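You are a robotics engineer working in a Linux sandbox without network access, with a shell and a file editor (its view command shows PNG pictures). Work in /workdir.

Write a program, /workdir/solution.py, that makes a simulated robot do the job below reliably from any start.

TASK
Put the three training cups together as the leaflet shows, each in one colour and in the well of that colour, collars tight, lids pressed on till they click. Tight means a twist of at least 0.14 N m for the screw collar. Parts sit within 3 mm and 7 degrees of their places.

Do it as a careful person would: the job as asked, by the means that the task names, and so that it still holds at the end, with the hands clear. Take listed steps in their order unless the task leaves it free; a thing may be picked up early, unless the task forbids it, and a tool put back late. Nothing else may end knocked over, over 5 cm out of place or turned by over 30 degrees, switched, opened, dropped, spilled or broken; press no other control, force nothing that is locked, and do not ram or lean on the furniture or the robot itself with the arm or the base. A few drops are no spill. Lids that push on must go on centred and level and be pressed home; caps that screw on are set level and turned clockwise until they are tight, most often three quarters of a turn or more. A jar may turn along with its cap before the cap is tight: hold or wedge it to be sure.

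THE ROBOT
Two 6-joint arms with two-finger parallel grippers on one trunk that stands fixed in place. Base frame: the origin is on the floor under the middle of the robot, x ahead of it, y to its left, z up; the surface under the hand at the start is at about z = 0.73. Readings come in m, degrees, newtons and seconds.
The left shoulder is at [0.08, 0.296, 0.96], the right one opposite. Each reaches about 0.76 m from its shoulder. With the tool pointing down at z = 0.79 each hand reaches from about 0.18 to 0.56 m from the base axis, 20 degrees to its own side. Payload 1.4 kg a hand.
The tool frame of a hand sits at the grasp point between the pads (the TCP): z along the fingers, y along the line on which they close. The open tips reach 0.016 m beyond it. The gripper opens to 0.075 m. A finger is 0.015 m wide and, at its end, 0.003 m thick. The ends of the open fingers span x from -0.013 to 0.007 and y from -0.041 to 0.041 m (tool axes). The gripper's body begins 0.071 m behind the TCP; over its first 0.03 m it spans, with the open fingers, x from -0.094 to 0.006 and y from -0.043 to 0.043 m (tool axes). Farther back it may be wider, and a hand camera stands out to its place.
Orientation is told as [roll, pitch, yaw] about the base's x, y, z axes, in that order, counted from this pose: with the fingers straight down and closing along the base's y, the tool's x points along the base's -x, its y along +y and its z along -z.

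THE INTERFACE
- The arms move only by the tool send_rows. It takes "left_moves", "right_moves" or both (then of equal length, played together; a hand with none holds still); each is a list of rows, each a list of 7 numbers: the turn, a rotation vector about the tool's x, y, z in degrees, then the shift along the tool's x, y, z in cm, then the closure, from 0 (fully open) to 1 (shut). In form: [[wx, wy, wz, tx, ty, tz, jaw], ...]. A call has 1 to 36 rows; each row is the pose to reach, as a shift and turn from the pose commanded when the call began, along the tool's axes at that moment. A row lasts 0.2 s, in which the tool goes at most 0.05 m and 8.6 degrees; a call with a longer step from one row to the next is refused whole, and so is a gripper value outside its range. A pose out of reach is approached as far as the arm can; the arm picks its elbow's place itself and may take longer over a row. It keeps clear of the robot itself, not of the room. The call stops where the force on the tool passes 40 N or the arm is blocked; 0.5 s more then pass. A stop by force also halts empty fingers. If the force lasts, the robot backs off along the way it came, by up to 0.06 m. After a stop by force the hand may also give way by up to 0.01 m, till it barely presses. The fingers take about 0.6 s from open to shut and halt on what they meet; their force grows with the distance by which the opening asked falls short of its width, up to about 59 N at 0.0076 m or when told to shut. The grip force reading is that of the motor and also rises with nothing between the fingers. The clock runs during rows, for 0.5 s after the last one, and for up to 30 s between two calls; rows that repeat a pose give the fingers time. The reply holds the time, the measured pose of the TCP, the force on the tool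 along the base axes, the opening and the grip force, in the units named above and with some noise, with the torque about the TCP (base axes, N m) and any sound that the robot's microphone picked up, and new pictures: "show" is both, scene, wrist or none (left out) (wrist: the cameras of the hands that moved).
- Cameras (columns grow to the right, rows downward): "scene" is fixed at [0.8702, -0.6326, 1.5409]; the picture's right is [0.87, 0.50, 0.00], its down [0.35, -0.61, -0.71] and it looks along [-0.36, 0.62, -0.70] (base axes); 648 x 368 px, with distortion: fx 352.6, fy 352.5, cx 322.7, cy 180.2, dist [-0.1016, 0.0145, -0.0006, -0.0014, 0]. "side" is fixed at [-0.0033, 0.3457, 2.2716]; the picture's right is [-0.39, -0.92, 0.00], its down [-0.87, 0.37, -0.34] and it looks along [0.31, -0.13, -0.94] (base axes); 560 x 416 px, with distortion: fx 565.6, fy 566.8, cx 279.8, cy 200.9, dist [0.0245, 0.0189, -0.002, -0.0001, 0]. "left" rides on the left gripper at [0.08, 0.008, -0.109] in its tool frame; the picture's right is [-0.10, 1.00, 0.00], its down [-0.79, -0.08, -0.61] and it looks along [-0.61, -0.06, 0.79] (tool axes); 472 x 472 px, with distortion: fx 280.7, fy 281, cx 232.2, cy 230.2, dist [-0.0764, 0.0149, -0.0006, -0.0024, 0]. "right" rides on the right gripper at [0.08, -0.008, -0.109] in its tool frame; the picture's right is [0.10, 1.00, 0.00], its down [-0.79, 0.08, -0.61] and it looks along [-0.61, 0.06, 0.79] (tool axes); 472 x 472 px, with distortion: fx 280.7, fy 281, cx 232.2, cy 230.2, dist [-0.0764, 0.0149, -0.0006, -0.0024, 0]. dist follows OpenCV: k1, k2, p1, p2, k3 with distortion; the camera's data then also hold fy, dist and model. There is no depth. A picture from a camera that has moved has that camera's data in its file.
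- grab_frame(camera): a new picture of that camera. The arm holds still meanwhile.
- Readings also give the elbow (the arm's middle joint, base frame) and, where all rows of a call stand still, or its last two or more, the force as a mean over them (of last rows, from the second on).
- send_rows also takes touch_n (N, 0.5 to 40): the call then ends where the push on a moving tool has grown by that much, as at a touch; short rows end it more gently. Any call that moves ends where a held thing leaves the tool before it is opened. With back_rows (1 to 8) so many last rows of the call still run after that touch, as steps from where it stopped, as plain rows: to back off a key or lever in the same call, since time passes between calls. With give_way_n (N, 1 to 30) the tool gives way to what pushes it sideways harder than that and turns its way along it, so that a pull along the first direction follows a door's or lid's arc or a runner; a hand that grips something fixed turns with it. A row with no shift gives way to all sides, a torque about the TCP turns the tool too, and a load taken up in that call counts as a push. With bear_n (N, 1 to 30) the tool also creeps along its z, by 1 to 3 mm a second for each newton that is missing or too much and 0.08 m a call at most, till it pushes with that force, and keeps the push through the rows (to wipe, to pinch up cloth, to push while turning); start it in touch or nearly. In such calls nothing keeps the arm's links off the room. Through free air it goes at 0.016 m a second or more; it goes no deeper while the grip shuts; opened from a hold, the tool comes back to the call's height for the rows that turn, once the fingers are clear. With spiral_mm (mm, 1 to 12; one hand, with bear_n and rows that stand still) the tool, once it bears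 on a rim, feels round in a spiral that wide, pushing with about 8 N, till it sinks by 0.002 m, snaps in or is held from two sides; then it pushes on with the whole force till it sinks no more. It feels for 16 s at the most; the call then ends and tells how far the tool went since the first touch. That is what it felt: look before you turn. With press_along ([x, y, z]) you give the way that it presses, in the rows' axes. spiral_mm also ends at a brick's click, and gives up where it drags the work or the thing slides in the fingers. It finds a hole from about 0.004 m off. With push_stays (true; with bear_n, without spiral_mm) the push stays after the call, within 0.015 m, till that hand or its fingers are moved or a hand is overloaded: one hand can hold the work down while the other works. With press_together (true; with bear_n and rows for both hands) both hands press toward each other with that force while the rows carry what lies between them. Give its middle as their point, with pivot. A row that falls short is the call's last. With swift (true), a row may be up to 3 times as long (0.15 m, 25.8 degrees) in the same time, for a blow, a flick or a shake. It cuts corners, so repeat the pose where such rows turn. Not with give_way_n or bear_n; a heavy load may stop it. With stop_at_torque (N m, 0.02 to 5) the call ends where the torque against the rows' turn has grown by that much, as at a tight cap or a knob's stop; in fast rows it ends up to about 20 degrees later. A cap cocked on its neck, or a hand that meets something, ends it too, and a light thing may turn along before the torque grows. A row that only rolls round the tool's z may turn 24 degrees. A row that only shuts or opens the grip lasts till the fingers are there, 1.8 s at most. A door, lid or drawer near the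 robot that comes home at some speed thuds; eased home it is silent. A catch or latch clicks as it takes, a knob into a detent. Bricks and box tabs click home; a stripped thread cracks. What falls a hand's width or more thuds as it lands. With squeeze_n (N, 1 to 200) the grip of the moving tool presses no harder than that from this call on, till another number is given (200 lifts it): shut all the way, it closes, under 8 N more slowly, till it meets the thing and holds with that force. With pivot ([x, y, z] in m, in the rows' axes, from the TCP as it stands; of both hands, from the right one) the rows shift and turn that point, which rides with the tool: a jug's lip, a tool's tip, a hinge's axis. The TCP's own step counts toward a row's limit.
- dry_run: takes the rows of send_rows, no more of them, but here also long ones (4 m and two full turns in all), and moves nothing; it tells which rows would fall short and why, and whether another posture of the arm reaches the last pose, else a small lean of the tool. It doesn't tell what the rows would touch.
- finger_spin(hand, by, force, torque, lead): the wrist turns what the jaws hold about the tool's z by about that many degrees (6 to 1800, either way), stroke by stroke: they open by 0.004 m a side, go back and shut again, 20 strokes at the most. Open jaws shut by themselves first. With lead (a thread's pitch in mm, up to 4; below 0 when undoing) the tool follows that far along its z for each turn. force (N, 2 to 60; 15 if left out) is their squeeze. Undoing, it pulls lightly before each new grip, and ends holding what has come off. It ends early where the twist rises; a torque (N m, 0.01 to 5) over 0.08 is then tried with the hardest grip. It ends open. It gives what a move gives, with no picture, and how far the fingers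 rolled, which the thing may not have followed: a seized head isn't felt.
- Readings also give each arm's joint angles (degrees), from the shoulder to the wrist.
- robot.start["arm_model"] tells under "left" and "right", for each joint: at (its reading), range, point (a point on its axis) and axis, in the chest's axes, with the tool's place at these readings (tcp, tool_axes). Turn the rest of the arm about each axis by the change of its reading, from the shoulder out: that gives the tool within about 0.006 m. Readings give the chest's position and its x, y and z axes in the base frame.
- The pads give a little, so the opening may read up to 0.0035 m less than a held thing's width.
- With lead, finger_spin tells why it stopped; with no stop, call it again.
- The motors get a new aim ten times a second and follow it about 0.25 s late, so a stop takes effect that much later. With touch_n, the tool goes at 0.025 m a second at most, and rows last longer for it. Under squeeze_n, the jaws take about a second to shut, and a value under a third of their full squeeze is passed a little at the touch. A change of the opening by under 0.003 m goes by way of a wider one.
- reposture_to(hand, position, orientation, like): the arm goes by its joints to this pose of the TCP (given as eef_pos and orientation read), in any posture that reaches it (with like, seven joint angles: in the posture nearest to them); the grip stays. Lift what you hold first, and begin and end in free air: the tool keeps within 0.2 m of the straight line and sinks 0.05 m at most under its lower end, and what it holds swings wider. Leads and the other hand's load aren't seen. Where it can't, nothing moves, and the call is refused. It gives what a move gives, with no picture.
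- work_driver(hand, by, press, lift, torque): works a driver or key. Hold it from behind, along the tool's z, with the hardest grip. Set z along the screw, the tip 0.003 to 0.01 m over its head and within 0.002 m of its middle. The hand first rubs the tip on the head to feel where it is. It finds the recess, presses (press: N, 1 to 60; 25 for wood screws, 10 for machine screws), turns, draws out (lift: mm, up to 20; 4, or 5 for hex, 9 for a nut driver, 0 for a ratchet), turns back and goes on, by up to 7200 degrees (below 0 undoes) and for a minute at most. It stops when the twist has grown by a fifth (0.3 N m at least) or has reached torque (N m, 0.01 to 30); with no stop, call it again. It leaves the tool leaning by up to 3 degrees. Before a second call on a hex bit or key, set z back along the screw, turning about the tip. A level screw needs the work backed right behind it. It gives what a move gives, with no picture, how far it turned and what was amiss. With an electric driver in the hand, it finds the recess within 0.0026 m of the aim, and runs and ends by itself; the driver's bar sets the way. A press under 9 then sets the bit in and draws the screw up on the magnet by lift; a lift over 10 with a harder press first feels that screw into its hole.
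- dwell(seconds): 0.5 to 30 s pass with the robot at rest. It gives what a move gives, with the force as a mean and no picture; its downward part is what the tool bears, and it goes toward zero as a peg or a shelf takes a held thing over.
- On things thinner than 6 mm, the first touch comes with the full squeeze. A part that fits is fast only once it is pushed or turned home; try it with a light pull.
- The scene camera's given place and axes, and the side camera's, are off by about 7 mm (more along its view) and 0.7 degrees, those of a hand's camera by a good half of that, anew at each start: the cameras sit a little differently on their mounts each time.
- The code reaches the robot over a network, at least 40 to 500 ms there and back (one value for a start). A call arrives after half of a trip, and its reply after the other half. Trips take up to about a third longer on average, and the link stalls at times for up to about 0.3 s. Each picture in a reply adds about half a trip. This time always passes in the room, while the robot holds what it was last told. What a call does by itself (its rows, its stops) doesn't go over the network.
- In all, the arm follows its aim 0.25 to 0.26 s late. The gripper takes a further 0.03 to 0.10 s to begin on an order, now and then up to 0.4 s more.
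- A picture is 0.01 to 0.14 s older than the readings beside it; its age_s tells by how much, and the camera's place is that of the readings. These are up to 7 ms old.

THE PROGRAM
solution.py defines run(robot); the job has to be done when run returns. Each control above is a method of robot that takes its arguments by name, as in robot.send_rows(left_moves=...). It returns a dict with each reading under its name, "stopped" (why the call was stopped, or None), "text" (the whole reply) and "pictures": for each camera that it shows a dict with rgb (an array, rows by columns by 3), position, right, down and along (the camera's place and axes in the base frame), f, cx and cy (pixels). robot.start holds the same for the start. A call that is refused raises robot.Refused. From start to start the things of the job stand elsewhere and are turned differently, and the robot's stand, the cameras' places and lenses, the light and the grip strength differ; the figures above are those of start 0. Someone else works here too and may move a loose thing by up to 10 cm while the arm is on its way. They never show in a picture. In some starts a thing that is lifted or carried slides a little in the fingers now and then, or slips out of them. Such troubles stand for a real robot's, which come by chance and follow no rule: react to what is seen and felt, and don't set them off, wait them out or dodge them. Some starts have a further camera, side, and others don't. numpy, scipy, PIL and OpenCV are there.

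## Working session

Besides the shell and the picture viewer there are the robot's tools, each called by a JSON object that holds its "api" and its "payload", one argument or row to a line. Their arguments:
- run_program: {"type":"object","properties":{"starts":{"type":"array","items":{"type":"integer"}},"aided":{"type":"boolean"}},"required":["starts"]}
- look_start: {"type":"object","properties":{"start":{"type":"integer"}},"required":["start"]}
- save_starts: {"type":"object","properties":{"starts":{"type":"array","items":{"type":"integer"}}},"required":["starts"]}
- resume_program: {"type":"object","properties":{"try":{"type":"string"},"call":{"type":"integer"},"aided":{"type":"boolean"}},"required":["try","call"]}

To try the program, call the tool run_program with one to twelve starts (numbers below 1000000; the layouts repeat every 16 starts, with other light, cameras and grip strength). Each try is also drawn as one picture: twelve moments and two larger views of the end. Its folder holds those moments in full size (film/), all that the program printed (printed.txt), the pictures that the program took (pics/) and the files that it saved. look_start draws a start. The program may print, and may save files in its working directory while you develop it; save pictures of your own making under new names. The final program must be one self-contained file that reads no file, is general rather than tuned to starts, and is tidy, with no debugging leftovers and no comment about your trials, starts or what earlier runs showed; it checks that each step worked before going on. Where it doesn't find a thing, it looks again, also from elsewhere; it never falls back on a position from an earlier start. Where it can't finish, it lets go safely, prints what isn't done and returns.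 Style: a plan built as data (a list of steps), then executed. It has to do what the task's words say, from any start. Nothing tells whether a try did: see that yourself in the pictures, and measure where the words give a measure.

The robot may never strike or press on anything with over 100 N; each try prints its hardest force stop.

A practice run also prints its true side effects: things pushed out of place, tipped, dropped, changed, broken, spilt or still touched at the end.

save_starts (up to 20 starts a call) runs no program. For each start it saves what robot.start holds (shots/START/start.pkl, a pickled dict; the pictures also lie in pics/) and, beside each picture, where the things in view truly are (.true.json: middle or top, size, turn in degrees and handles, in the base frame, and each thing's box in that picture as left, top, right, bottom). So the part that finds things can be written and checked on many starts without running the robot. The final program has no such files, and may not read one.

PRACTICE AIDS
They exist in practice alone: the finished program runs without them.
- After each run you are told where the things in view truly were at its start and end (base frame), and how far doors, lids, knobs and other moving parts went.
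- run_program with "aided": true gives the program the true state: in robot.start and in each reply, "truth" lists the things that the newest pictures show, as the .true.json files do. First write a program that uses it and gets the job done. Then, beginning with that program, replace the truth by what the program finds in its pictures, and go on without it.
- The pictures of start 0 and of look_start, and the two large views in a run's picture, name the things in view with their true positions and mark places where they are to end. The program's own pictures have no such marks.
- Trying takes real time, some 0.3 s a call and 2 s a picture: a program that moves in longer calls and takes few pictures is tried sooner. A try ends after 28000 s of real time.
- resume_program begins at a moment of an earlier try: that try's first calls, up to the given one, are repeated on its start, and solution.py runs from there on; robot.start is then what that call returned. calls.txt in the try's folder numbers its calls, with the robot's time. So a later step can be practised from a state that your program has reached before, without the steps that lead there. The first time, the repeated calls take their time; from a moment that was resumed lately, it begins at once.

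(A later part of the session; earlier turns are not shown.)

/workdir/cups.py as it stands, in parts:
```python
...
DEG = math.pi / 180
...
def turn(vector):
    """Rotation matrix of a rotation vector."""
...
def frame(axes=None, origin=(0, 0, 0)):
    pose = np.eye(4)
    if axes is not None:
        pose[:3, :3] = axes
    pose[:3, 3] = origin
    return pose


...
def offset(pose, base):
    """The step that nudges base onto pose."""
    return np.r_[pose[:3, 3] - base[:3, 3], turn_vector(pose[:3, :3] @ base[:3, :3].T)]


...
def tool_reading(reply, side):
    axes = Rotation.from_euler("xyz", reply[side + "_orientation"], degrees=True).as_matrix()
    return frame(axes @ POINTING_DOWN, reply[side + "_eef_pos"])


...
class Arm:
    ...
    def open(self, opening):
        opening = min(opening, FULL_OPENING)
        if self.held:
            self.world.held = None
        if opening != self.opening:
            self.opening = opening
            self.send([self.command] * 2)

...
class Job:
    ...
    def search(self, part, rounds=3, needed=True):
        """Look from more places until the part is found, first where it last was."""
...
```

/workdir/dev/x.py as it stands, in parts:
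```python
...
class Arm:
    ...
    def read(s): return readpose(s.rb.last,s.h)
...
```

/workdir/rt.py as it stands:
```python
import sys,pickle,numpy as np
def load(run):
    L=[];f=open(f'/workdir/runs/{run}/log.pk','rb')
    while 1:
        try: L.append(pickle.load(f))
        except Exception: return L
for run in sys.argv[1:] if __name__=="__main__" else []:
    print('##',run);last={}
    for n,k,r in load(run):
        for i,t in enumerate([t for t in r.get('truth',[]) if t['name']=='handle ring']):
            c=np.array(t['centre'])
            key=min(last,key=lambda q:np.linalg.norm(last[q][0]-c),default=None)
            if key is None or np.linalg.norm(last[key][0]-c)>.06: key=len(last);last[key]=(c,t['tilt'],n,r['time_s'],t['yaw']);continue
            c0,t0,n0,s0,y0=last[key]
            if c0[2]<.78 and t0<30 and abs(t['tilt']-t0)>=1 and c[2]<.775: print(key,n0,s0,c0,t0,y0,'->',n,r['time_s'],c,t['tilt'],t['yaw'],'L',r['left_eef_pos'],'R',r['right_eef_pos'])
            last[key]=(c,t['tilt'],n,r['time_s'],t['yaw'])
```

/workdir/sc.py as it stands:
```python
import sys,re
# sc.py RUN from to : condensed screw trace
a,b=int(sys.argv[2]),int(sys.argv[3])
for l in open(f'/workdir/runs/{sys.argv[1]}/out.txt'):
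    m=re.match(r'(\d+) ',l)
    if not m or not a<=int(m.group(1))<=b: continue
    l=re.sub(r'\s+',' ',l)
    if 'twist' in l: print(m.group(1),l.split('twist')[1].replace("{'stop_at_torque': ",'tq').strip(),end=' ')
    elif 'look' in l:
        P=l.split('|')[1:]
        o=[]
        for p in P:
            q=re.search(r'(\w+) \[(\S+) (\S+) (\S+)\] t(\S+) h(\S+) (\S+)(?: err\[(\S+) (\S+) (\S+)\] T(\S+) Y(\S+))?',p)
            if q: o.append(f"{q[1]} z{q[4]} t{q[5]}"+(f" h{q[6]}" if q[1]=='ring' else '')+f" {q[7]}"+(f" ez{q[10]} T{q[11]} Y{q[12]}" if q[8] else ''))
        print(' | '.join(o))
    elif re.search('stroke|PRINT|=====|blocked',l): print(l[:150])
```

```bash
cd /workdir && python3 sc.py 024_start11 403 706 | cut -c1-230 | head -90
```

```text
collar z839.1 t0.5 q0.84/81 ez0.6 T0 Y146.0 | cup z748.3 t0.4 UNSEEN ez0.3 T0 Y-68.0
403 1208s ===== 16 screw the pink collar tight real 1485 cpu 84 
403 1208s stroke right [20.0 90.0 -30.0] 
collar z839.6 t0.1 q0.80/82 ez1.1 T0 Y146.0 | ring z828.2 t0.1 h91 q0.80/106 ez1.7 T0 Y-89.0 | cup z748.3 t0.4 UNSEEN ez0.3 T0 Y-68.0
416 0.00 1.00 F11 tq0.2} False collar z838.4 t0.1 q0.80/79 ez-0.1 T0 Y26.0 | ring z828.3 t0.1 h-94 q0.81/109 ez1.8 T0 Y-92.0 | cup z748.3 t0.4 q0.88/34 ez0.3 T0 Y-71.0
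426 0.00 1.00 F11 tq0.2} False collar z837.3 t0.2 q0.83/77 ez-0.2 T0 Y-95.0 | ring z828.4 t0.2 h-96 q0.81/109 ez1.9 T0 Y-95.0 | cup z748.3 t0.3 q0.91/33 ez0.3 T0 Y-74.0
434 0.00 1.00 F11 tq0.2} False collar z836.3 t0.2 q0.81/77 ez-0.2 T0 Y146.0 | ring z828.4 t0.2 h82 q0.83/104 ez1.9 T0 Y-97.0 | cup z748.3 t0.3 q0.87/34 ez0.3 T0 Y-76.0
442 0.00 1.00 F11 tq0.2} False collar z835.2 t0.3 q0.82/77 ez-0.3 T0 Y26.0 | ring z828.4 t0.3 h81 q0.84/105 ez1.9 T0 Y-100.0 | cup z748.3 t0.2 q0.88/32 ez0.3 T0 Y-78.0
452 0.00 1.00 F28 tq0.2} False collar z834.3 t0.3 q0.81/75 ez-0.2 T0 Y-94.0 | ring z828.4 t0.4 h80 q0.83/105 ez1.9 T0 Y-100.0 | cup z748.3 t0.2 q0.93/30 ez0.3 T0 Y-79.0
461 0.00 1.00 F28 tq0.2} False collar z833.4 t0.4 q0.82/73 ez-0.1 T0 Y146.0 | ring z828.4 t0.4 h80 q0.83/104 ez1.9 T0 Y-101.0 | cup z748.3 t0.1 q0.93/33 ez0.3 T0 Y-79.0
469 0.00 1.00 F28 tq0.2} False collar z832.8 t0.3 q0.79/72 ez0.3 T0 Y26.0 | ring z828.4 t0.4 h-165 q0.78/48 ez1.9 T0 Y-165.0 | cup z748.3 t0.1 q0.94/31 ez0.3 T0 Y-142.0
477 0.00 1.00 F28 tq0.2} False collar z832.3 t0.3 q0.82/70 ez-0.2 T0 Y-95.0 | ring z828.4 t0.4 h-105 q0.82/105 ez1.9 T0 Y76.0 | cup z748.3 t0.1 q0.92/30 ez0.3 T0 Y97.0
486 0.00 1.00 F28 tq0.2} False collar z832.5 t0.3 q0.80/61 ez-0.0 T0 Y145.0 | ring z828.4 t0.3 h-42 q0.75/82 ez1.9 T0 Y-43.0 | cup z748.3 t0.2 UNSEEN ez0.3 T0 Y-22.0
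494 0.00 1.00 F28 tq0.2} False collar z832.8 t0.2 q0.80/67 ez0.3 T0 Y25.0 | ring z828.4 t0.3 h24 q0.78/55 ez1.9 T0 Y-157.0 | cup z748.3 t0.2 UNSEEN ez0.3 T0 Y-141.0
502 0.00 1.00 F28 tq0.2} False collar z832.8 t0.3 q0.80/71 ez0.3 T0 Y-95.0 | ring z828.4 t0.4 h83 q0.83/106 ez1.9 T0 Y84.0 | cup z748.3 t0.1 q0.91/30 ez0.3 T0 Y99.0
510 0.00 1.00 F28 tq0.2} False collar z832.7 t0.3 q0.79/72 ez0.2 T0 Y144.0 | ring z828.4 t0.5 h145 q0.74/67 ez1.9 T0 Y-36.0 | cup z748.3 t0.0 UNSEEN ez0.3 T0 Y-21.0
519 0.00 1.00 F28 tq0.2} False collar z833.0 t0.3 q0.81/72 ez0.5 T0 Y26.0 | ring z828.4 t0.4 h-153 q0.76/57 ez1.9 T0 Y-155.0 | cup z748.3 t0.1 UNSEEN ez0.3 T0 Y-139.0
522 1581s PRINT screw the pink collar tight: the pink collar does not come tight 
523 1584s stroke right [20.0 100.0 -20.0] 
collar z832.9 t0.3 q0.81/73 ez0.4 T0 Y26.0 | ring z828.4 t0.4 h-154 q0.79/52 ez1.9 T0 Y-155.0 | cup z748.3 t0.1 UNSEEN ez0.3 T0 Y-139.0
531 0.00 1.00 F11 tq0.2} False collar z832.6 t0.3 q0.81/70 ez0.1 T0 Y-94.0 | ring z828.4 t0.4 h-96 q0.80/103 ez1.9 T0 Y85.0 | cup z748.3 t0.1 q0.82/32 ez0.3 T0 Y101.0
541 0.00 1.00 F28 tq0.2} False collar z833.0 t0.3 q0.80/64 ez0.5 T0 Y146.0 | ring z828.4 t0.5 h-33 q0.71/81 ez1.9 T0 Y-33.0 | cup z748.3 t0.1 UNSEEN ez0.3 T0 Y-18.0
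550 0.00 1.00 F28 tq0.2} False collar z832.6 t0.3 q0.81/73 ez0.1 T0 Y26.0 | ring z828.4 t0.5 h29 q0.80/51 ez1.9 T0 Y-152.0 | cup z748.3 t0.1 UNSEEN ez0.3 T0 Y-137.0
558 0.00 1.00 F28 tq0.2} False collar z832.8 t0.3 q0.81/68 ez0.3 T0 Y-94.0 | ring z828.4 t0.5 h89 q0.81/105 ez1.9 T0 Y88.0 | cup z748.3 t0.2 q0.80/30 ez0.3 T0 Y103.0
566 0.00 1.00 F28 tq0.2} False collar z833.0 t0.2 q0.80/68 ez0.5 T0 Y146.0 | ring z828.4 t0.5 h149 q0.73/79 ez1.9 T0 Y-31.0 | cup z748.3 t0.2 UNSEEN ez0.3 T0 Y-17.0
574 0.00 1.00 F28 tq0.2} False collar z832.9 t0.3 q0.81/73 ez0.4 T0 Y26.0 | ring z828.4 t0.6 h-149 q0.78/52 ez1.9 T0 Y-150.0 | cup z748.3 t0.2 UNSEEN ez0.3 T0 Y-137.0
582 0.00 1.00 F28 tq0.2} False collar z833.0 t0.4 q0.79/71 ez0.5 T0 Y-93.0 | ring z828.4 t0.7 h-90 q0.81/104 ez1.9 T0 Y90.0 | cup z748.3 t0.3 q0.86/32 ez0.3 T0 Y104.0
590 0.00 1.00 F28 tq0.2} False collar z832.8 t0.3 q0.79/67 ez0.3 T0 Y147.0 | ring z828.4 t0.6 h-30 q0.70/68 ez1.9 T0 Y-29.0 | cup z748.3 t0.3 UNSEEN ez0.3 T0 Y-16.0
599 0.00 1.00 F28 tq0.2} False collar z832.8 t0.4 q0.82/73 ez0.3 T0 Y27.0 | ring z828.4 t0.7 h33 q0.75/53 ez1.9 T0 Y-149.0 | cup z748.3 t0.3 UNSEEN ez0.3 T0 Y-135.0
607 0.00 1.00 F28 tq0.2} False collar z832.9 t0.4 q0.81/70 ez0.4 T0 Y-93.0 | ring z828.4 t0.7 h91 q0.82/105 ez1.9 T0 Y92.0 | cup z748.3 t0.3 q0.82/33 ez0.3 T0 Y105.0
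615 0.00 1.00 F28 tq0.2} False collar z832.9 t0.4 q0.79/70 ez0.4 T0 Y147.0 | ring z828.4 t0.7 h151 q0.70/65 ez1.9 T0 Y-28.0 | cup z748.3 t0.3 UNSEEN ez0.3 T0 Y-15.0
624 0.00 1.00 F28 tq0.2} False collar z832.7 t0.4 q0.80/72 ez0.2 T0 Y28.0 | ring z828.4 t0.7 h-138 q0.74/64 ez1.9 T0 Y-137.0 | cup z748.3 t0.3 UNSEEN ez0.3 T0 Y-135.0
631 0.00 1.00 F28 tq0.2} True collar z832.8 t0.4 q0.82/69 ez0.3 T0 Y18.0 | ring z828.4 t0.8 h-141 UNSEEN ez1.9 T0 Y-147.0 | cup z748.3 t0.3 UNSEEN ez0.3 T0 Y-144.0
635 1939s PRINT screw the pink collar tight: the pink collar does not come tight 
636 1943s stroke right [20.0 100.0 -20.0] 
collar z832.8 t0.3 q0.84/74 ez0.3 T0 Y18.0 | ring z828.4 t0.7 h-141 UNSEEN ez1.9 T0 Y-147.0 | cup z748.3 t0.2 UNSEEN ez0.3 T0 Y-144.0
647 0.00 1.00 F11 tq0.2} False collar z832.8 t0.4 q0.81/69 ez0.3 T0 Y-101.0 | ring z828.4 t0.7 h-85 q0.81/103 ez1.9 T0 Y94.0 | cup z748.3 t0.3 q0.84/34 ez0.3 T0 Y97.0
655 0.00 1.00 F28 tq0.2} False collar z832.9 t0.3 q0.82/71 ez0.4 T0 Y139.0 | ring z828.4 t0.7 h-25 q0.73/67 ez1.9 T0 Y-25.0 | cup z748.3 t0.3 UNSEEN ez0.3 T0 Y-22.0
663 0.00 1.00 F28 tq0.2} False collar z832.7 t0.3 q0.82/74 ez0.2 T0 Y19.0 | ring z828.4 t0.7 h40 q0.75/61 ez1.9 T0 Y-140.0 | cup z748.3 t0.3 UNSEEN ez0.3 T0 Y-143.0
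672 0.00 1.00 F28 tq0.2} False collar z832.7 t0.3 q0.81/69 ez0.2 T0 Y-100.0 | ring z828.4 t0.6 h103 q0.79/106 ez1.9 T0 Y101.0 | cup z748.3 t0.3 q0.86/34 ez0.3 T0 Y98.0
680 0.00 1.00 F28 tq0.2} True collar z832.7 t0.3 q0.81/67 ez0.2 T0 Y-105.0 | ring z828.4 t0.6 h98 q0.81/105 ez1.9 T0 Y95.0 | cup z748.3 t0.3 q0.82/34 ez0.3 T0 Y93.0
691 0.00 0.33 F28 tq0.6000000000000001} False collar z832.9 t0.2 q0.79/68 ez0.4 T0 Y-146.0 | ring z828.4 t0.6 h-125 q0.71/66 ez1.9 T0 Y55.0 | cup z748.3 t0.3 UNSEEN ez0.3 T0 Y52.0
collar z833.1 t0.1 q0.80/68 ez0.6 T0 Y-146.0 | ring z828.4 t0.4 h-125 q0.81/102 ez1.9 T0 Y55.0 | cup z748.3 t0.1 q0.93/34 ez0.3 T0 Y52.0
702 0.29 0.00 F0 {} False collar z832.9 t0.1 q0.80/71 ez0.4 T0 Y-111.0 | ring z828.4 t0.5 h-90 q0.81/105 ez1.9 T0 Y90.0 | cup z748.3 t0.2 q0.80/35 ez0.3 T0 Y87.0
706 2139s ===== 17 set the lid on the teal cup real 2901 cpu 125 
```

```bash
cd /workdir && cat > s15.py <<'EOF'
import sys,re,numpy as np
from rt import load
from cups import *
np.set_printoptions(precision=2,suppress=True,linewidth=200)
for run in sys.argv[1:]:
    L=load(run);print('##',run)
    for i,(n,k,r) in enumerate(L):
        if 'stop_at_torque' in k:
            s='left' if 'left_moves' in k else 'right'
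            p=L[i-1][2];pp=L[i-2][2]
            F=np.array(r[s+'_contact_force']);T=np.array(r[s+'_wrist_torque'])
            if p[s+'_contact_force'][2]<15: continue
            print(n,s[0],'tq%.1f'%k['stop_at_torque'],'F0 %.1f'%pp[s+'_contact_force'][2],'pre',np.array(p[s+'_contact_force']),'Tz%.2f'%p[s+'_wrist_torque'][2],'post',F,T,'q',np.round(r[s+'_joint angles'][-3:]),(re.findall(r'row (\d+)',r['stopped'] or '') or ''),len(k[s+'_moves']))
EOF
python3 s15.py 024_start11 024_start2 | cut -c1-200
```

```text
## 024_start11
241 l tq0.2 F0 0.8 pre [-1.6 -0.3 25.4] Tz0.00 post [-1.7  0.1 26.5] [ 0.14 -0.23  0.  ] q [ 56.  80. -51.]  21
249 l tq0.2 F0 -0.6 pre [-0.9 -0.6 27.5] Tz0.03 post [-1.5 -0.5 26.1] [ 0.08 -0.14  0.02] q [ 55.  80. -51.]  21
257 l tq0.2 F0 -0.8 pre [-1.5  0.5 26. ] Tz0.01 post [ 1.  -0.3  2.3] [-0.03 -0.03  0.01] q [52. 89.  6.] ['12'] 21
266 l tq0.6 F0 0.1 pre [-2.   0.2 24.6] Tz0.02 post [-1.7 -1.8 26.3] [-0.18 -0.2   0.13] q [52. 94. 28.]  9
343 l tq0.2 F0 -1.0 pre [-2.2  0.7 25.7] Tz-0.02 post [-1.6  0.4 26. ] [ 0.06 -0.17  0.01] q [ 61.  80. -49.]  21
351 l tq0.2 F0 0.1 pre [-0.6 -1.3 27. ] Tz0.00 post [-2.1  0.6 25. ] [-0.07 -0.29  0.05] q [ 62.  80. -49.]  21
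359 l tq0.2 F0 0.1 pre [-2.3 -0.7 25.3] Tz0.02 post [ 0.1 -0.4  1. ] [-0.04  0.02 -0.04] q [58. 89. 10.] ['12'] 21
368 l tq0.6 F0 -1.5 pre [-2.  -0.4 24.5] Tz-0.03 post [-1.4 -0.6 24.7] [-0.38 -0.26  0.25] q [58. 94. 30.]  9
450 r tq0.2 F0 0.2 pre [ 2.5  1.7 26. ] Tz0.06 post [ 0.1 -1.1 24.5] [-0.2  -0.21  0.01] q [ 62. 107.  68.]  20
459 r tq0.2 F0 0.3 pre [ 1.2  0.2 26.7] Tz0.00 post [-0.4 -2.  25.3] [-0.26 -0.05 -0.03] q [ 63. 107.  67.]  20
467 r tq0.2 F0 -0.9 pre [-1.8 -0.5 24.3] Tz0.00 post [ 0.3 -0.3 25.5] [-0.32 -0.07  0.19] q [ 62. 107.  66.]  20
475 r tq0.2 F0 -0.8 pre [ 0.1 -0.4 24.6] Tz0.03 post [ 0.6 -1.8 25.3] [-0.28 -0.1   0.12] q [ 62. 107.  67.]  20
484 r tq0.2 F0 0.5 pre [-0.1 -0.9 26. ] Tz0.01 post [ 0.3 -2.4 26.3] [-0.16 -0.23  0.12] q [ 63. 107.  67.]  20
492 r tq0.2 F0 0.6 pre [ 1.3 -0.5 25.2] Tz0.03 post [ 1.  -2.3 25.2] [-0.38 -0.04  0.15] q [ 62. 108.  66.]  20
500 r tq0.2 F0 -0.3 pre [ 3.   1.5 26.4] Tz0.04 post [ 0.1 -1.5 24. ] [-0.35 -0.12  0.19] q [ 62. 107.  66.]  20
508 r tq0.2 F0 -0.9 pre [ 1.1  0.8 27.4] Tz0.04 post [ 0.5 -1.6 25.4] [-0.28 -0.09  0.11] q [ 62. 107.  66.]  20
517 r tq0.2 F0 -0.1 pre [-0.9 -0.8 24.8] Tz0.00 post [ 0.8 -0.9 25.4] [-0.3  -0.17  0.24] q [ 63. 108.  66.]  20
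539 r tq0.2 F0 0.7 pre [-0.3 -0.1 25.9] Tz0.03 post [ 0.7 -1.6 25.5] [-0.45 -0.16  0.17] q [ 57. 107.  56.]  20
548 r tq0.2 F0 0.6 pre [ 2.3  1.2 25.6] Tz0.05 post [ 0.3 -0.3 24.8] [-0.39 -0.27  0.17] q [ 56. 106.  56.]  20
556 r tq0.2 F0 1.0 pre [ 0.5 -0.5 26. ] Tz0.01 post [-0.1 -1.4 25.7] [-0.35 -0.13  0.28] q [ 58. 106.  56.]  20
564 r tq0.2 F0 -0.3 pre [ 0.9 -0.8 26.4] Tz-0.01 post [ 0.4 -1.8 26.1] [-0.49 -0.09  0.2 ] q [ 57. 106.  56.]  20
572 r tq0.2 F0 -0.9 pre [-1.9 -0.3 23.5] Tz0.02 post [ 1.5 -0.9 25.6] [-0.48 -0.13  0.18] q [ 57. 106.  56.]  20
580 r tq0.2 F0 0.9 pre [-0.8 -1.6 24.4] Tz-0.01 post [ 1.5 -0.2 26.2] [-0.36 -0.19  0.19] q [ 58. 106.  56.]  20
588 r tq0.2 F0 -0.4 pre [-1.   0.  25.1] Tz-0.07 post [ 0.8 -1.3 25.7] [-0.39 -0.24  0.14] q [ 58. 106.  56.]  20
597 r tq0.2 F0 -1.0 pre [ 1.  -0.5 25.7] Tz-0.02 post [ 0.8 -1.5 25.5] [-0.48 -0.19  0.14] q [ 57. 107.  56.]  20
605 r tq0.2 F0 0.6 pre [-1.1 -1.2 25.5] Tz0.03 post [ 0.3 -1.2 26.3] [-0.5  -0.1   0.16] q [ 57. 107.  56.]  20
613 r tq0.2 F0 -0.1 pre [ 1.4  0.  26.7] Tz0.01 post [ 1.9 -0.8 26.7] [-0.5  -0.18  0.13] q [ 57. 106.  56.]  20
622 r tq0.2 F0 -0.1 pre [ 0.6  0.6 25.2] Tz0.00 post [ 1.8  0.3 26.6] [-0.4  -0.27  0.23] q [ 57. 106.  56.]  20
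630 r tq0.2 F0 0.3 pre [ 3.4  2.  26.3] Tz-0.03 post [0.  0.8 1.1] [ 0.03 -0.03 -0.01] q [ 55.  74. -53.] ['4'] 20
653 r tq0.2 F0 0.2 pre [ 1.4  0.4 26. ] Tz0.00 post [-0.4 -0.4 25.7] [-0.42 -0.16  0.16] q [ 57. 107.  56.]  20
661 r tq0.2 F0 0.1 pre [-0.6 -0.7 25.4] Tz0.04 post [-0.7 -0.9 25.7] [-0.33 -0.21  0.15] q [ 57. 106.  56.]  20
670 r tq0.2 F0 0.0 pre [ 1.6  1.3 25.6] Tz0.00 post [-0.9 -1.8 23.5] [-0.11 -0.38  0.15] q [ 58. 105.  56.]  20
679 r tq0.2 F0 -0.3 pre [ 0.  -0.4 25.1] Tz0.02 post [-2.1 -0.7 -0.2] [ 0.06 -0.07 -0.02] q [ 57.  74. -57.] ['3'] 20
689 r tq0.6 F0 -0.4 pre [ 2.4  0.7 25. ] Tz0.05 post [ 0.1 -0.1 24.3] [0.04 0.   0.22] q [ 46.  83. -23.]  9
## 024_start2
243 l tq0.2 F0 0.7 pre [-0.6 -1.5 23.4] Tz-0.02 post [-1.4 -0.4 24.5] [ 0.13 -0.24  0.02] q [ 51.  80. -49.]  21
252 l tq0.2 F0 1.0 pre [ 0.5 -1.3 26. ] Tz-0.01 post [ 1.4 -1.1 24. ] [ 0.07 -0.22  0.03] q [ 50.  81. -49.]  21
260 l tq0.2 F0 -0.2 pre [ 0.2 -1.3 24.8] Tz-0.01 post [-0.2 -1.3  2.3] [ 0.05  0.   -0.03] q [48. 91. 10.] ['12'] 21
269 l tq0.6 F0 -0.1 pre [-1.3 -0.7 24.8] Tz-0.01 post [ 0.2 -0.3 24.3] [-0.2  -0.14  0.18] q [50. 95. 29.]  9
348 l tq0.2 F0 -0.6 pre [-1.9  0.5 25.3] Tz0.00 post [-0.6  0.5 24.1] [-0.11 -0.2   0.03] q [ 53.  78. -49.]  21
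356 l tq0.2 F0 0.0 pre [ 0.2 -0.3 25.5] Tz-0.01 post [-0.6 -0.7 24.6] [-0.1  -0.24  0.05] q [ 53.  79. -49.]  21
364 l tq0.2 F0 0.3 pre [ 0.   0.1 25.8] Tz-0.02 post [ 1.  -1.1  2.5] [ 0.01 -0.03  0.  ] q [ 53.  79. -48.] ['21'] 21
373 l tq0.6 F0 0.1 pre [-0.9  0.1 25.8] Tz-0.01 post [ 0.  -0.2 24.5] [-0.11 -0.19  0.16] q [52. 97. 30.]  9
458 r tq0.2 F0 -1.1 pre [ 0.4 -1.1 24.9] Tz-0.02 post [-0.4  0.  26.2] [ 0.24 -0.25  0.03] q [ 63. 102.  70.]  21
466 r tq0.2 F0 -0.2 pre [-1.5  0.2 25.3] Tz0.01 post [-2.1 -0.8 24.4] [ 0.21 -0.25  0.03] q [ 63. 103.  70.]  21
474 r tq0.2 F0 0.4 pre [-0.1 -1.  26.3] Tz0.00 post [1.6 1.5 3.4] [0.05 0.   0.  ] q [51. 94. 22.] ['14'] 21
485 r tq0.6 F0 0.2 pre [ 0.7 -0.3 25.9] Tz0.02 post [-0.3 -0.4 25.7] [ 0.2  -0.07  0.21] q [ 51.  86. -10.]  9
```

```bash
cd /workdir && python3 sc.py 024_start14 563 1028 | sed -e 's/ez[-0-9.]* //g' -e 's/cup z[0-9.]* //' | cut -c1-170 | head -64; python3 s15.py 024_start14 | cut -c1-140 | tail -42 | head -24
```

```text
collar z839.2 t0.3 q0.79/77 T0 Y-111.0 | t0.2 UNSEEN T0 Y-47.0
563 1517s ===== 16 screw the pink collar tight real 1986 cpu 163 
563 1517s stroke left [30.0 10.0 -80.0] 
collar z839.0 t0.0 q0.81/80 T0 Y-111.0 | ring z828.3 t0.5 h76 q0.78/50 T0 Y76.0 | t0.2 UNSEEN T0 Y-47.0
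575 0.00 1.00 F11 tq0.2} False collar z838.5 t0.1 q0.67/82 T0 Y159.0 | ring z828.3 t0.4 h74 q0.73/52 T0 Y73.0 | t0.1 UNSEEN T0 Y-50.0
584 0.00 1.00 F11 tq0.2} False collar z837.7 t0.1 q0.69/80 T0 Y69.0 | ring z828.3 t0.4 h73 q0.71/51 T0 Y72.0 | t0.1 UNSEEN T0 Y-51.0
593 0.00 1.00 F11 tq0.2} False collar z837.0 t0.1 q0.71/80 T0 Y-21.0 | ring z828.3 t0.4 h71 q0.66/58 T0 Y70.0 | t0.2 UNSEEN T0 Y-54.0
601 0.00 1.00 F11 tq0.2} False collar z836.4 t0.1 q0.69/80 T0 Y-111.0 | ring z828.3 t0.4 h68 q0.72/62 T0 Y68.0 | t0.2 UNSEEN T0 Y-56.0
611 0.00 1.00 F11 tq0.2} False collar z835.6 t0.1 q0.67/78 T0 Y159.0 | ring z828.3 t0.4 h67 q0.71/64 T0 Y66.0 | t0.1 q0.76/30 T0 Y-58.0
619 0.00 1.00 F11 tq0.2} False collar z835.0 t0.2 q0.72/77 T0 Y69.0 | ring z828.3 t0.3 h64 q0.77/65 T0 Y63.0 | t0.2 UNSEEN T0 Y-60.0
628 0.00 1.00 F28 tq0.2} False collar z834.2 t0.2 q0.72/76 T0 Y-21.0 | ring z828.3 t0.3 h64 q0.76/64 T0 Y62.0 | t0.2 q0.86/31 T0 Y-62.0
637 0.00 1.00 F28 tq0.2} False collar z833.4 t0.2 q0.69/73 T0 Y-111.0 | ring z828.3 t0.2 h63 q0.74/65 T0 Y62.0 | t0.2 q0.77/31 T0 Y-62.0
645 0.00 1.00 F28 tq0.2} False collar z832.8 t0.2 q0.72/70 T0 Y158.0 | ring z828.3 t0.4 h-147 q0.79/102 T0 Y31.0 | t0.2 q0.83/37 T0 Y-93.0
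653 0.00 1.00 F28 tq0.2} False collar z832.9 t0.3 q0.72/68 T0 Y68.0 | ring z828.3 t0.3 h-27 q0.80/100 T0 Y-26.0 | t0.2 q0.79/37 T0 Y179.0
663 0.00 1.00 F28 tq0.2} False collar z832.7 t0.4 q0.68/70 T0 Y-21.0 | ring z828.3 t0.4 h66 q0.70/64 T0 Y-115.0 | t0.4 q0.83/31 T0 Y90.0
672 0.00 1.00 F28 tq0.2} False collar z832.9 t0.3 q0.69/66 T0 Y-110.0 | ring z828.3 t0.4 h162 q0.77/98 T0 Y159.0 | t0.4 q0.81/38 T0 Y1.0
681 0.00 1.00 F28 tq0.2} False collar z832.9 t0.3 q0.69/69 T0 Y159.0 | ring z828.3 t0.5 h-110 q0.70/56 T0 Y70.0 | t0.3 UNSEEN T0 Y-89.0
689 0.00 1.00 F28 tq0.2} False collar z832.8 t0.3 q0.73/68 T0 Y70.0 | ring z828.3 t0.5 h-20 q0.81/101 T0 Y-20.0 | t0.4 q0.83/37 T0 Y-178.0
698 0.00 1.00 F28 tq0.2} False collar z832.7 t0.3 q0.75/71 T0 Y-21.0 | ring z828.3 t0.5 h70 q0.72/57 T0 Y-110.0 | t0.4 UNSEEN T0 Y92.0
707 0.00 1.00 F28 tq0.2} False collar z832.5 t0.2 q0.71/66 T0 Y-110.0 | ring z828.3 t0.4 h164 q0.79/101 T0 Y163.0 | t0.4 q0.84/36 T0 Y3.0
715 0.00 1.00 F28 tq0.2} False collar z832.7 t0.2 q0.72/64 T0 Y159.0 | ring z828.3 t0.4 h-106 q0.77/51 T0 Y73.0 | t0.4 UNSEEN T0 Y-87.0
718 1927s PRINT screw the pink collar tight: the pink collar does not come tight 
719 1930s stroke right [30.0 90.0 -20.0] 
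collar z832.9 t0.1 q0.78/70 T0 Y159.0 | ring z828.2 t0.4 h-106 q0.88/104 T0 Y73.0 | t0.1 q0.82/36 T0 Y-87.0
729 0.00 1.00 F11 tq0.2} False collar z833.1 t0.1 q0.78/68 T0 Y49.0 | ring z828.2 t0.4 h-39 q0.73/76 T0 Y-37.0 | t0.2 UNSEEN T0 Y163.0
738 0.00 1.00 F28 tq0.2} False collar z833.1 t0.1 q0.72/71 T0 Y-62.0 | ring z828.2 t0.5 h37 q0.77/63 T0 Y-144.0 | t0.2 UNSEEN T0 Y52.0
746 0.00 1.00 F28 tq0.2} False collar z833.0 t0.1 q0.80/70 T0 Y-171.0 | ring z828.2 t0.4 h108 q0.84/103 T0 Y107.0 | t0.1 q0.82/36 T0 Y-57.0
756 0.00 1.00 F28 tq0.2} True collar z833.0 t0.2 q0.84/68 T0 Y-174.0 | ring z828.3 t0.5 h-78 q0.82/106 T0 Y104.0 | t0.2 q0.80/35 T0 Y-60.0
763 2046s PRINT screw the pink collar tight: something is in the way of the right hand 
764 2048s stroke right [25.0 80.0 -10.0] 
collar z832.9 t0.3 q0.80/70 T0 Y-174.0 | ring z828.3 t0.5 h-77 q0.83/107 T0 Y104.0 | t0.3 q0.78/33 T0 Y-60.0
775 0.00 1.00 F11 tq0.2} False collar z832.6 t0.3 q0.80/72 T0 Y96.0 | ring z828.3 t0.5 h15 q0.77/51 T0 Y16.0 | t0.3 UNSEEN T0 Y-150.0
784 0.00 1.00 F28 tq0.2} False collar z832.6 t0.2 q0.78/67 T0 Y5.0 | ring z828.3 t0.5 h107 q0.87/102 T0 Y-74.0 | t0.2 q0.81/34 T0 Y120.0
792 0.00 1.00 F28 tq0.2} False collar z832.8 t0.1 q0.79/66 T0 Y-83.0 | ring z828.3 t0.5 h-146 q0.76/77 T0 Y-143.0 | t0.2 UNSEEN T0 Y32.0
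801 0.00 1.00 F28 tq0.2} False collar z832.7 t0.2 q0.78/66 T0 Y-173.0 | ring z828.3 t0.5 h-53 q0.81/79 T0 Y127.0 | t0.2 q0.88/30 T0 Y-58.0
809 0.00 1.00 F28 tq0.2} False collar z832.6 t0.2 q0.80/68 T0 Y97.0 | ring z828.3 t0.5 h51 q0.75/94 T0 Y50.0 | t0.3 q0.83/36 T0 Y-148.0
818 0.00 1.00 F28 tq0.2} False collar z832.8 t0.1 q0.77/70 T0 Y7.0 | ring z828.3 t0.4 h141 q0.73/65 T0 Y-39.0 | t0.2 q0.87/31 T0 Y122.0
825 2212s !! stopped in row 16 (right hand): the arm was blocked; the commanded pose is now the measured one 
826 0.00 1.00 F28 tq0.2} True collar z833.0 t0.1 q0.78/68 T0 Y-80.0 | ring z828.3 t0.5 h-122 q0.85/100 T0 Y-120.0 | t0.2 q0.85/35 T0 Y35.0
835 0.00 1.00 F28 tq0.2} False collar z832.8 t0.1 q0.80/70 T0 Y-170.0 | ring z828.3 t0.5 h-31 q0.76/53 T0 Y150.0 | t0.2 UNSEEN T0 Y-55.0
845 0.00 1.00 F28 tq0.2} False collar z832.6 t0.2 q0.81/67 T0 Y100.0 | ring z828.3 t0.5 h59 q0.85/100 T0 Y60.0 | t0.2 q0.87/36 T0 Y-145.0
854 0.00 1.00 F28 tq0.2} False collar z832.6 t0.1 q0.78/67 T0 Y10.0 | ring z828.3 t0.5 h149 q0.75/54 T0 Y-30.0 | t0.2 UNSEEN T0 Y125.0
862 0.00 1.00 F28 tq0.2} False collar z832.6 t0.1 q0.81/65 T0 Y-80.0 | ring z828.3 t0.4 h-121 q0.86/100 T0 Y-120.0 | t0.2 q0.87/37 T0 Y36.0
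870 0.00 1.00 F28 tq0.2} False collar z832.6 t0.1 q0.81/66 T0 Y-170.0 | ring z828.3 t0.4 h-30 q0.75/53 T0 Y150.0 | t0.2 UNSEEN T0 Y-54.0
878 0.00 1.00 F28 tq0.2} False collar z832.6 t0.2 q0.77/66 T0 Y100.0 | ring z828.3 t0.4 h60 q0.85/100 T0 Y60.0 | t0.2 q0.85/36 T0 Y-144.0
886 0.00 1.00 F28 tq0.2} False collar z832.8 t0.1 q0.81/67 T0 Y10.0 | ring z828.3 t0.4 h150 q0.76/52 T0 Y-29.0 | t0.2 UNSEEN T0 Y126.0
894 0.00 1.00 F28 tq0.2} False collar z832.6 t0.1 q0.78/67 T0 Y-80.0 | ring z828.3 t0.4 h-121 q0.84/100 T0 Y-119.0 | t0.2 q0.83/35 T0 Y36.0
904 0.00 1.00 F28 tq0.2} False collar z832.5 t0.0 q0.78/71 T0 Y-170.0 | ring z828.3 t0.3 h-29 q0.75/51 T0 Y151.0 | t0.1 UNSEEN T0 Y-54.0
914 0.00 1.00 F28 tq0.2} False collar z832.8 t0.2 q0.78/65 T0 Y100.0 | ring z828.3 t0.4 h62 q0.84/101 T0 Y61.0 | t0.3 q0.83/36 T0 Y-144.0
917 2456s PRINT screw the pink collar tight: the pink collar does not come tight 
918 2459s ===== 16 screw the pink collar tight real 3472 cpu 209 
918 2459s stroke right [30.0 90.0 -20.0] 
collar z832.6 t0.2 q0.79/69 T0 Y100.0 | ring z828.3 t0.5 h61 q0.83/104 T0 Y61.0 | t0.3 q0.83/34 T0 Y-144.0
926 0.00 1.00 F11 tq0.2} False collar z832.8 t0.3 q0.74/63 T0 Y-10.0 | ring z828.3 t0.5 h131 q0.75/86 T0 Y-49.0 | t0.4 q0.82/33 T0 Y106.0
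935 0.00 1.00 F28 tq0.2} False collar z833.0 t0.2 q0.78/67 T0 Y-120.0 | ring z828.3 t0.5 h-148 q0.77/52 T0 Y-150.0 | t0.3 UNSEEN T0 Y-3.0
943 0.00 1.00 F28 tq0.2} False collar z833.2 t0.3 q0.77/69 T0 Y131.0 | ring z828.3 t0.5 h-79 q0.85/107 T0 Y101.0 | t0.4 q0.85/37 T0 Y-113.0
951 0.00 1.00 F28 tq0.2} False collar z832.8 t0.4 q0.77/70 T0 Y21.0 | ring z828.3 t0.7 h14 q0.80/42 T0 Y15.0 | t0.5 q0.85/37 T0 Y138.0
960 0.00 1.00 F28 tq0.2} False collar z832.7 t0.3 q0.73/67 T0 Y-88.0 | ring z828.3 t0.6 h87 q0.86/107 T0 Y-94.0 | t0.4 q0.85/38 T0 Y28.0
969 0.00 1.00 F28 tq0.2} False collar z833.2 t0.1 q0.82/63 T0 Y161.0 | ring z828.3 t0.4 h156 q0.74/56 T0 Y156.0 | t0.3 UNSEEN T0 Y-82.0
979 0.00 1.00 F28 tq0.2} False collar z833.1 t0.1 q0.79/69 T0 Y51.0 | ring z828.3 t0.4 h-122 q0.82/97 T0 Y58.0 | t0.3 q0.82/33 T0 Y168.0
988 0.00 1.00 F28 tq0.2} False collar z832.9 t0.2 q0.76/69 T0 Y-59.0 | ring z828.3 t0.5 h-52 q0.82/99 T0 Y-51.0 | t0.3 q0.83/34 T0 Y58.0
996 0.00 1.00 F28 tq0.2} False collar z832.8 t0.2 q0.76/69 T0 Y-168.0 | ring z828.3 t0.5 h32 q0.75/52 T0 Y-150.0 | t0.3 UNSEEN T0 Y-51.0
1006 0.00 1.00 F28 tq0.2} True collar z832.7 t0.2 q0.79/68 T0 Y-171.0 | ring z828.3 t0.5 h26 q0.76/51 T0 Y-153.0 | t0.4 UNSEEN T0 Y-54.0
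1014 2718s !! stopped in row 9 (right hand): the arm was blocked; the commanded pose is now the measured one 
503 l tq0.2 F0 -0.6 pre [ 0.9 -0.7 25.8] Tz0.02 post [-0.6  0.9 -0.7] [ 0.03 -0.03  0.  ] q [ 61. 108.  65.] ['3'] 21
511 l tq0.6 F0 0.9 pre [ 0.8  1.  26. ] Tz0.02 post [ 0.8 -1.3 26.1] [ 0.04 -0.01  0.17] q [47. 98. 28.]  9
626 l tq0.2 F0 0.4 pre [-0.8  1.  24.7] Tz0.01 post [-1.2 -1.6 26. ] [-0.2   0.4   0.06] q [ 50.  71. -42.]  16
635 l tq0.2 F0 0.2 pre [ 0.1  0.2 24.9] Tz0.01 post [-1.9 -2.8 25.6] [-0.04  0.35  0.1 ] q [ 50.  71. -42.]  16
643 l tq0.2 F0 -0.4 pre [-1.1  0.4 25. ] Tz0.03 post [-0.5 -2.5 26.5] [-0.35  0.45  0.18] q [ 49.  71. -41.]  16
651 l tq0.2 F0 1.1 pre [ 1.  -0.7 26.3] Tz0.08 post [-2.6 -2.7 25.3] [-0.42  0.47  0.2 ] q [ 50.  71. -41.]  16
661 l tq0.2 F0 0.4 pre [ 0.3 -0.3 26. ] Tz0.11 post [-2.7 -1.1 26.3] [-0.38  0.41  0.16] q [ 50.  71. -41.]  16
670 l tq0.2 F0 2.4 pre [-0.8  0.8 25. ] Tz0.01 post [-1.9 -3.2 25.9] [-0.24  0.37  0.16] q [ 50.  71. -41.]  16
679 l tq0.2 F0 0.0 pre [ 1.8 -0.5 25.4] Tz0.06 post [-2.7 -1.3 24.2] [-0.39  0.43  0.19] q [ 50.  71. -40.]  16
687 l tq0.2 F0 0.4 pre [ 0.5 -0.4 25.5] Tz0.03 post [-1.8 -2.  26.3] [-0.31  0.45  0.28] q [ 50.  71. -40.]  16
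696 l tq0.2 F0 -0.8 pre [ 0.2 -1.6 26. ] Tz0.07 post [-1.2 -1.7 25.8] [-0.37  0.43  0.13] q [ 49.  71. -40.]  16
705 l tq0.2 F0 0.0 pre [ 1.3 -1.9 26.3] Tz0.08 post [-1.2 -1.7 25.8] [-0.29  0.42  0.26] q [ 49.  71. -40.]  16
713 l tq0.2 F0 2.0 pre [-0.9  1.2 26. ] Tz0.04 post [-1.5 -1.3 25.5] [-0.4   0.4   0.15] q [ 50.  71. -40.]  16
736 r tq0.2 F0 0.3 pre [ 0.6  0.4 25.5] Tz0.10 post [ 1.9 -2.5 26.1] [-0.61 -0.31  0.17] q [ 52. 112.  53.]  18
744 r tq0.2 F0 1.0 pre [-0.6  1.6 25.7] Tz0.07 post [ 1.5 -3.1 26.6] [-0.52 -0.11  0.16] q [ 52. 111.  53.]  18
755 r tq0.2 F0 -0.2 pre [ 2.7  2.8 26.1] Tz0.02 post [-4.  -1.9  0.6] [ 0.07 -0.03 -0.03] q [ 51.  67. -52.] ['3'] 18
782 r tq0.2 F0 -1.4 pre [ 1.   1.4 24.3] Tz0.07 post [ 4.1  1.1 24.2] [-0.41 -0.14  0.29] q [ 52. 106.  42.]  16
790 r tq0.2 F0 0.3 pre [-1.5 -0.8 25.5] Tz0.05 post [ 0.9 -1.5 25.8] [-0.39 -0.05  0.16] q [ 53. 106.  42.]  16
799 r tq0.2 F0 0.1 pre [-2.3 -0.5 24.3] Tz0.06 post [ 0.4 -1.7 26.4] [-0.3  -0.25  0.18] q [ 53. 106.  42.]  16
807 r tq0.2 F0 0.9 pre [-1.4 -0.4 25.7] Tz0.04 post [ 0.1 -1.  25.4] [-0.38 -0.21  0.2 ] q [ 53. 106.  42.]  16
816 r tq0.2 F0 -0.4 pre [ 0.4  0.1 26.2] Tz0.04 post [-0.2 -0.9 25. ] [-0.41 -0.35  0.21] q [ 53. 106.  42.]  16
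825 r tq0.2 F0 0.3 pre [-0.2  0.3 26.7] Tz0.06 post [0.6 0.8 3.1] [-0.04  0.05  0.04] q [ 52. 106.  42.] ['16'] 16
833 r tq0.2 F0 -0.1 pre [-1.2  0.7 27.2] Tz0.05 post [ 0.1  0.5 26.5] [-0.49 -0.2   0.08] q [ 53. 106.  42.]  16
843 r tq0.2 F0 0.1 pre [-2.7 -0.7 24.6] Tz0.02 post [ 1.7 -0.2 25.6] [-0.37 -0.19  0.15] q [ 53. 106.  42.]  16
```

```bash
cd /workdir && cat > s16.py <<'EOF'
import sys,re,glob,numpy as np
from rt import load
from cups import *
np.set_printoptions(precision=2,suppress=True,linewidth=200)
def rowpose(r): return frame(turn(np.array(r[:3])*DEG),np.array(r[3:6])/100)
A=[];B=[]
for run in sorted(glob.glob('runs/024_*')):
    run=run[5:];L=load(run)
    for i,(n,k,r) in enumerate(L):
        if 'stop_at_torque' in k:
            s='left' if 'left_moves' in k else 'right'
            p=L[i-1][2];pp=L[i-2][2];kp=L[i-1][1]
            if p[s+'_contact_force'][2]<15 or s+'_moves' not in kp: continue
            c0=tool_reading(pp,s)@rowpose(kp[s+'_moves'][-1]);c1=c0@rowpose(k[s+'_moves'][-1])
            e=offset(c1,tool_reading(r,s))
            tz=r[s+'_wrist_torque'][2]
            ring=lambda r:[t for t in r.get('truth',[]) if t['name']=='training cup']
            blocked='blocked' in str(r['stopped'])
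            if blocked or not r['stopped']: A.append((np.linalg.norm(e[:3])*1000,np.linalg.norm(e[3:])/DEG,blocked,run,n,r[s+'_contact_force'][2],tz,k['stop_at_torque'],len(k[s+'_moves']),math.acos(-tool_reading(pp,s)[2,2])/DEG))
A.sort(reverse=True)
for a in A[:8]+[a for a in A if a[2]]+A[-3:]: print('%.1f mm %.1f deg %s %s %d F%.1f tz%.2f tq%.1f rows%d lean%.0f'%a)
t=np.array([a[6] for a in A if a[7]>.5 and not a[2]]);print(len(t),np.sort(t),t.mean(),t.std())
t=np.array([a[6] for a in A if a[7]<.5 and not a[2]]);print(np.histogram(t,np.arange(-.06,.34,.02)))
print(np.percentile([a[5] for a in A if not a[2]],[0,5,50,95,100]))
EOF
python3 s16.py
```

```text
176.8 mm 32.1 deg True 024_start15 604 F6.0 tz0.00 tq0.6 rows9 lean32
169.9 mm 31.0 deg True 024_start14 1014 F4.5 tz0.03 tq0.6 rows9 lean30
152.8 mm 27.1 deg False 024_start15 579 F25.6 tz0.26 tq0.2 rows17 lean32
151.9 mm 27.3 deg False 024_start15 561 F25.3 tz0.09 tq0.2 rows17 lean32
151.5 mm 26.9 deg False 024_start15 587 F25.9 tz0.14 tq0.2 rows17 lean32
151.3 mm 27.1 deg False 024_start15 569 F24.3 tz0.04 tq0.2 rows17 lean32
146.7 mm 24.7 deg True 024_start14 825 F3.1 tz0.04 tq0.2 rows16 lean25
142.9 mm 24.3 deg False 024_start14 696 F25.8 tz0.13 tq0.2 rows16 lean29
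176.8 mm 32.1 deg True 024_start15 604 F6.0 tz0.00 tq0.6 rows9 lean32
169.9 mm 31.0 deg True 024_start14 1014 F4.5 tz0.03 tq0.6 rows9 lean30
146.7 mm 24.7 deg True 024_start14 825 F3.1 tz0.04 tq0.2 rows16 lean25
76.0 mm 11.2 deg False 024_start11 266 F26.3 tz0.13 tq0.6 rows9 lean8
73.1 mm 10.3 deg False 024_start11 249 F26.1 tz0.02 tq0.2 rows21 lean8
72.3 mm 9.9 deg False 024_start11 241 F26.5 tz0.00 tq0.2 rows21 lean8
34 [0.1  0.11 0.12 0.12 0.13 0.13 0.14 0.14 0.15 0.15 0.16 0.16 0.16 0.16 0.16 0.16 0.17 0.17 0.18 0.18 0.18 0.18 0.18 0.19 0.19 0.19 0.2  0.21 0.22 0.22 0.23 0.23 0.25 0.25] 0.1726470588235294 0.03790924328766797
(array([ 0,  2,  3, 20, 21, 20,  5,  2,  4,  9, 19, 13,  9,  3,  4,  4,  5,  1,  0]), array([-0.06, -0.04, -0.02,  0.  ,  0.02,  0.04,  0.06,  0.08,  0.1 ,  0.12,  0.14,  0.16,  0.18,  0.2 ,  0.22,  0.24,  0.26,  0.28,  0.3 ,  0.32]))
[21.4  23.4  25.35 26.71 28.1 ]
```

```bash
cd /workdir && cat > s17.py <<'EOF'
import sys,re,glob,numpy as np
from rt import load
from cups import *
# total turn of collar against cup, by stroke
for run in sorted(glob.glob('runs/%s_*'%sys.argv[1])):
    run=run[5:];txt=open(f'runs/{run}/out.txt').read()
    out=[]
    for blk in re.split(r'=====',txt):
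        if 'screw the' not in blk.split('\n')[0]: continue
        rel=[]
        for l in blk.split('\n'):
            m=re.search(r'collar .*?Y(\S+) \|.*\| \w+ cup .*Y(\S+)',l)
            if 'look' in l and m and l.count(' Y')==3: rel.append(float(m[1])-float(m[2]))
        d=-(np.diff(rel)+200)%360;d=(-np.diff(rel)+100)%360-100
        c=np.cumsum(d);out.append((int(rel[0]),[int(x) for x in c if x>735][:5]))
    print(run,out)
EOF
python3 s17.py 024; ls runs | grep -E '^01[3-7]'; ls runs/015_start0; head -c 2500 runs/015_start0/printed.txt
```

```text
024_start1 [(241, [763, 765, 765, 765]), (-14, [765, 766, 766, 766, 766]), (-252, [764, 765, 765, 765])]
024_start10 [(-305, [765, 765, 765, 765]), (11, [765, 765, 766, 766]), (102, [755, 765, 766, 766, 767])]
024_start11 [(-19, [765, 765, 765, 765]), (265, [764, 766, 766, 766]), (214, [766, 766, 767, 768, 768])]
024_start12 [(-136, [764, 765, 765, 765]), (-38, [764, 765, 765]), (-74, [764, 766, 766, 767])]
024_start13 [(-248, [765, 765, 765, 765]), (161, [765, 766, 766, 765]), (30, [762, 764, 764, 764])]
024_start14 [(-13, [766, 767, 768, 768, 768]), (206, [765, 766, 765, 766, 766]), (-64, [765, 767, 767, 767, 768]), (244, [])]
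024_start15 [(168, [763, 766, 766, 766]), (-327, [764, 764, 764, 764]), (45, [765, 766, 766, 767, 767])]
024_start2 [(224, [764, 765, 765, 766]), (-289, [765, 766, 765, 765]), (-224, [764, 765, 765, 765])]
024_start4 [(-4, [764, 765, 765, 765]), (72, [765, 765, 765, 765]), (140, [763, 765, 765, 766, 766])]
024_start5 [(86, [763, 764, 764, 765]), (-282, [765, 765, 765, 765]), (272, [764, 765, 765, 765])]
024_start7 [(-85, [765, 765, 765, 765]), (-86, [764, 765, 765, 765]), (-127, [766, 767, 767, 768, 769])]
024_start8 [(-307, [764, 765, 765, 765]), (271, [764, 764, 764, 764]), (-34, [765, 765, 765, 765, 766])]
013_start0
014_start0
015_start0
016_start0
017_start0
calls.txt
film
film.png
log.pkl
out.txt
pics
printed.txt
solution.py
```

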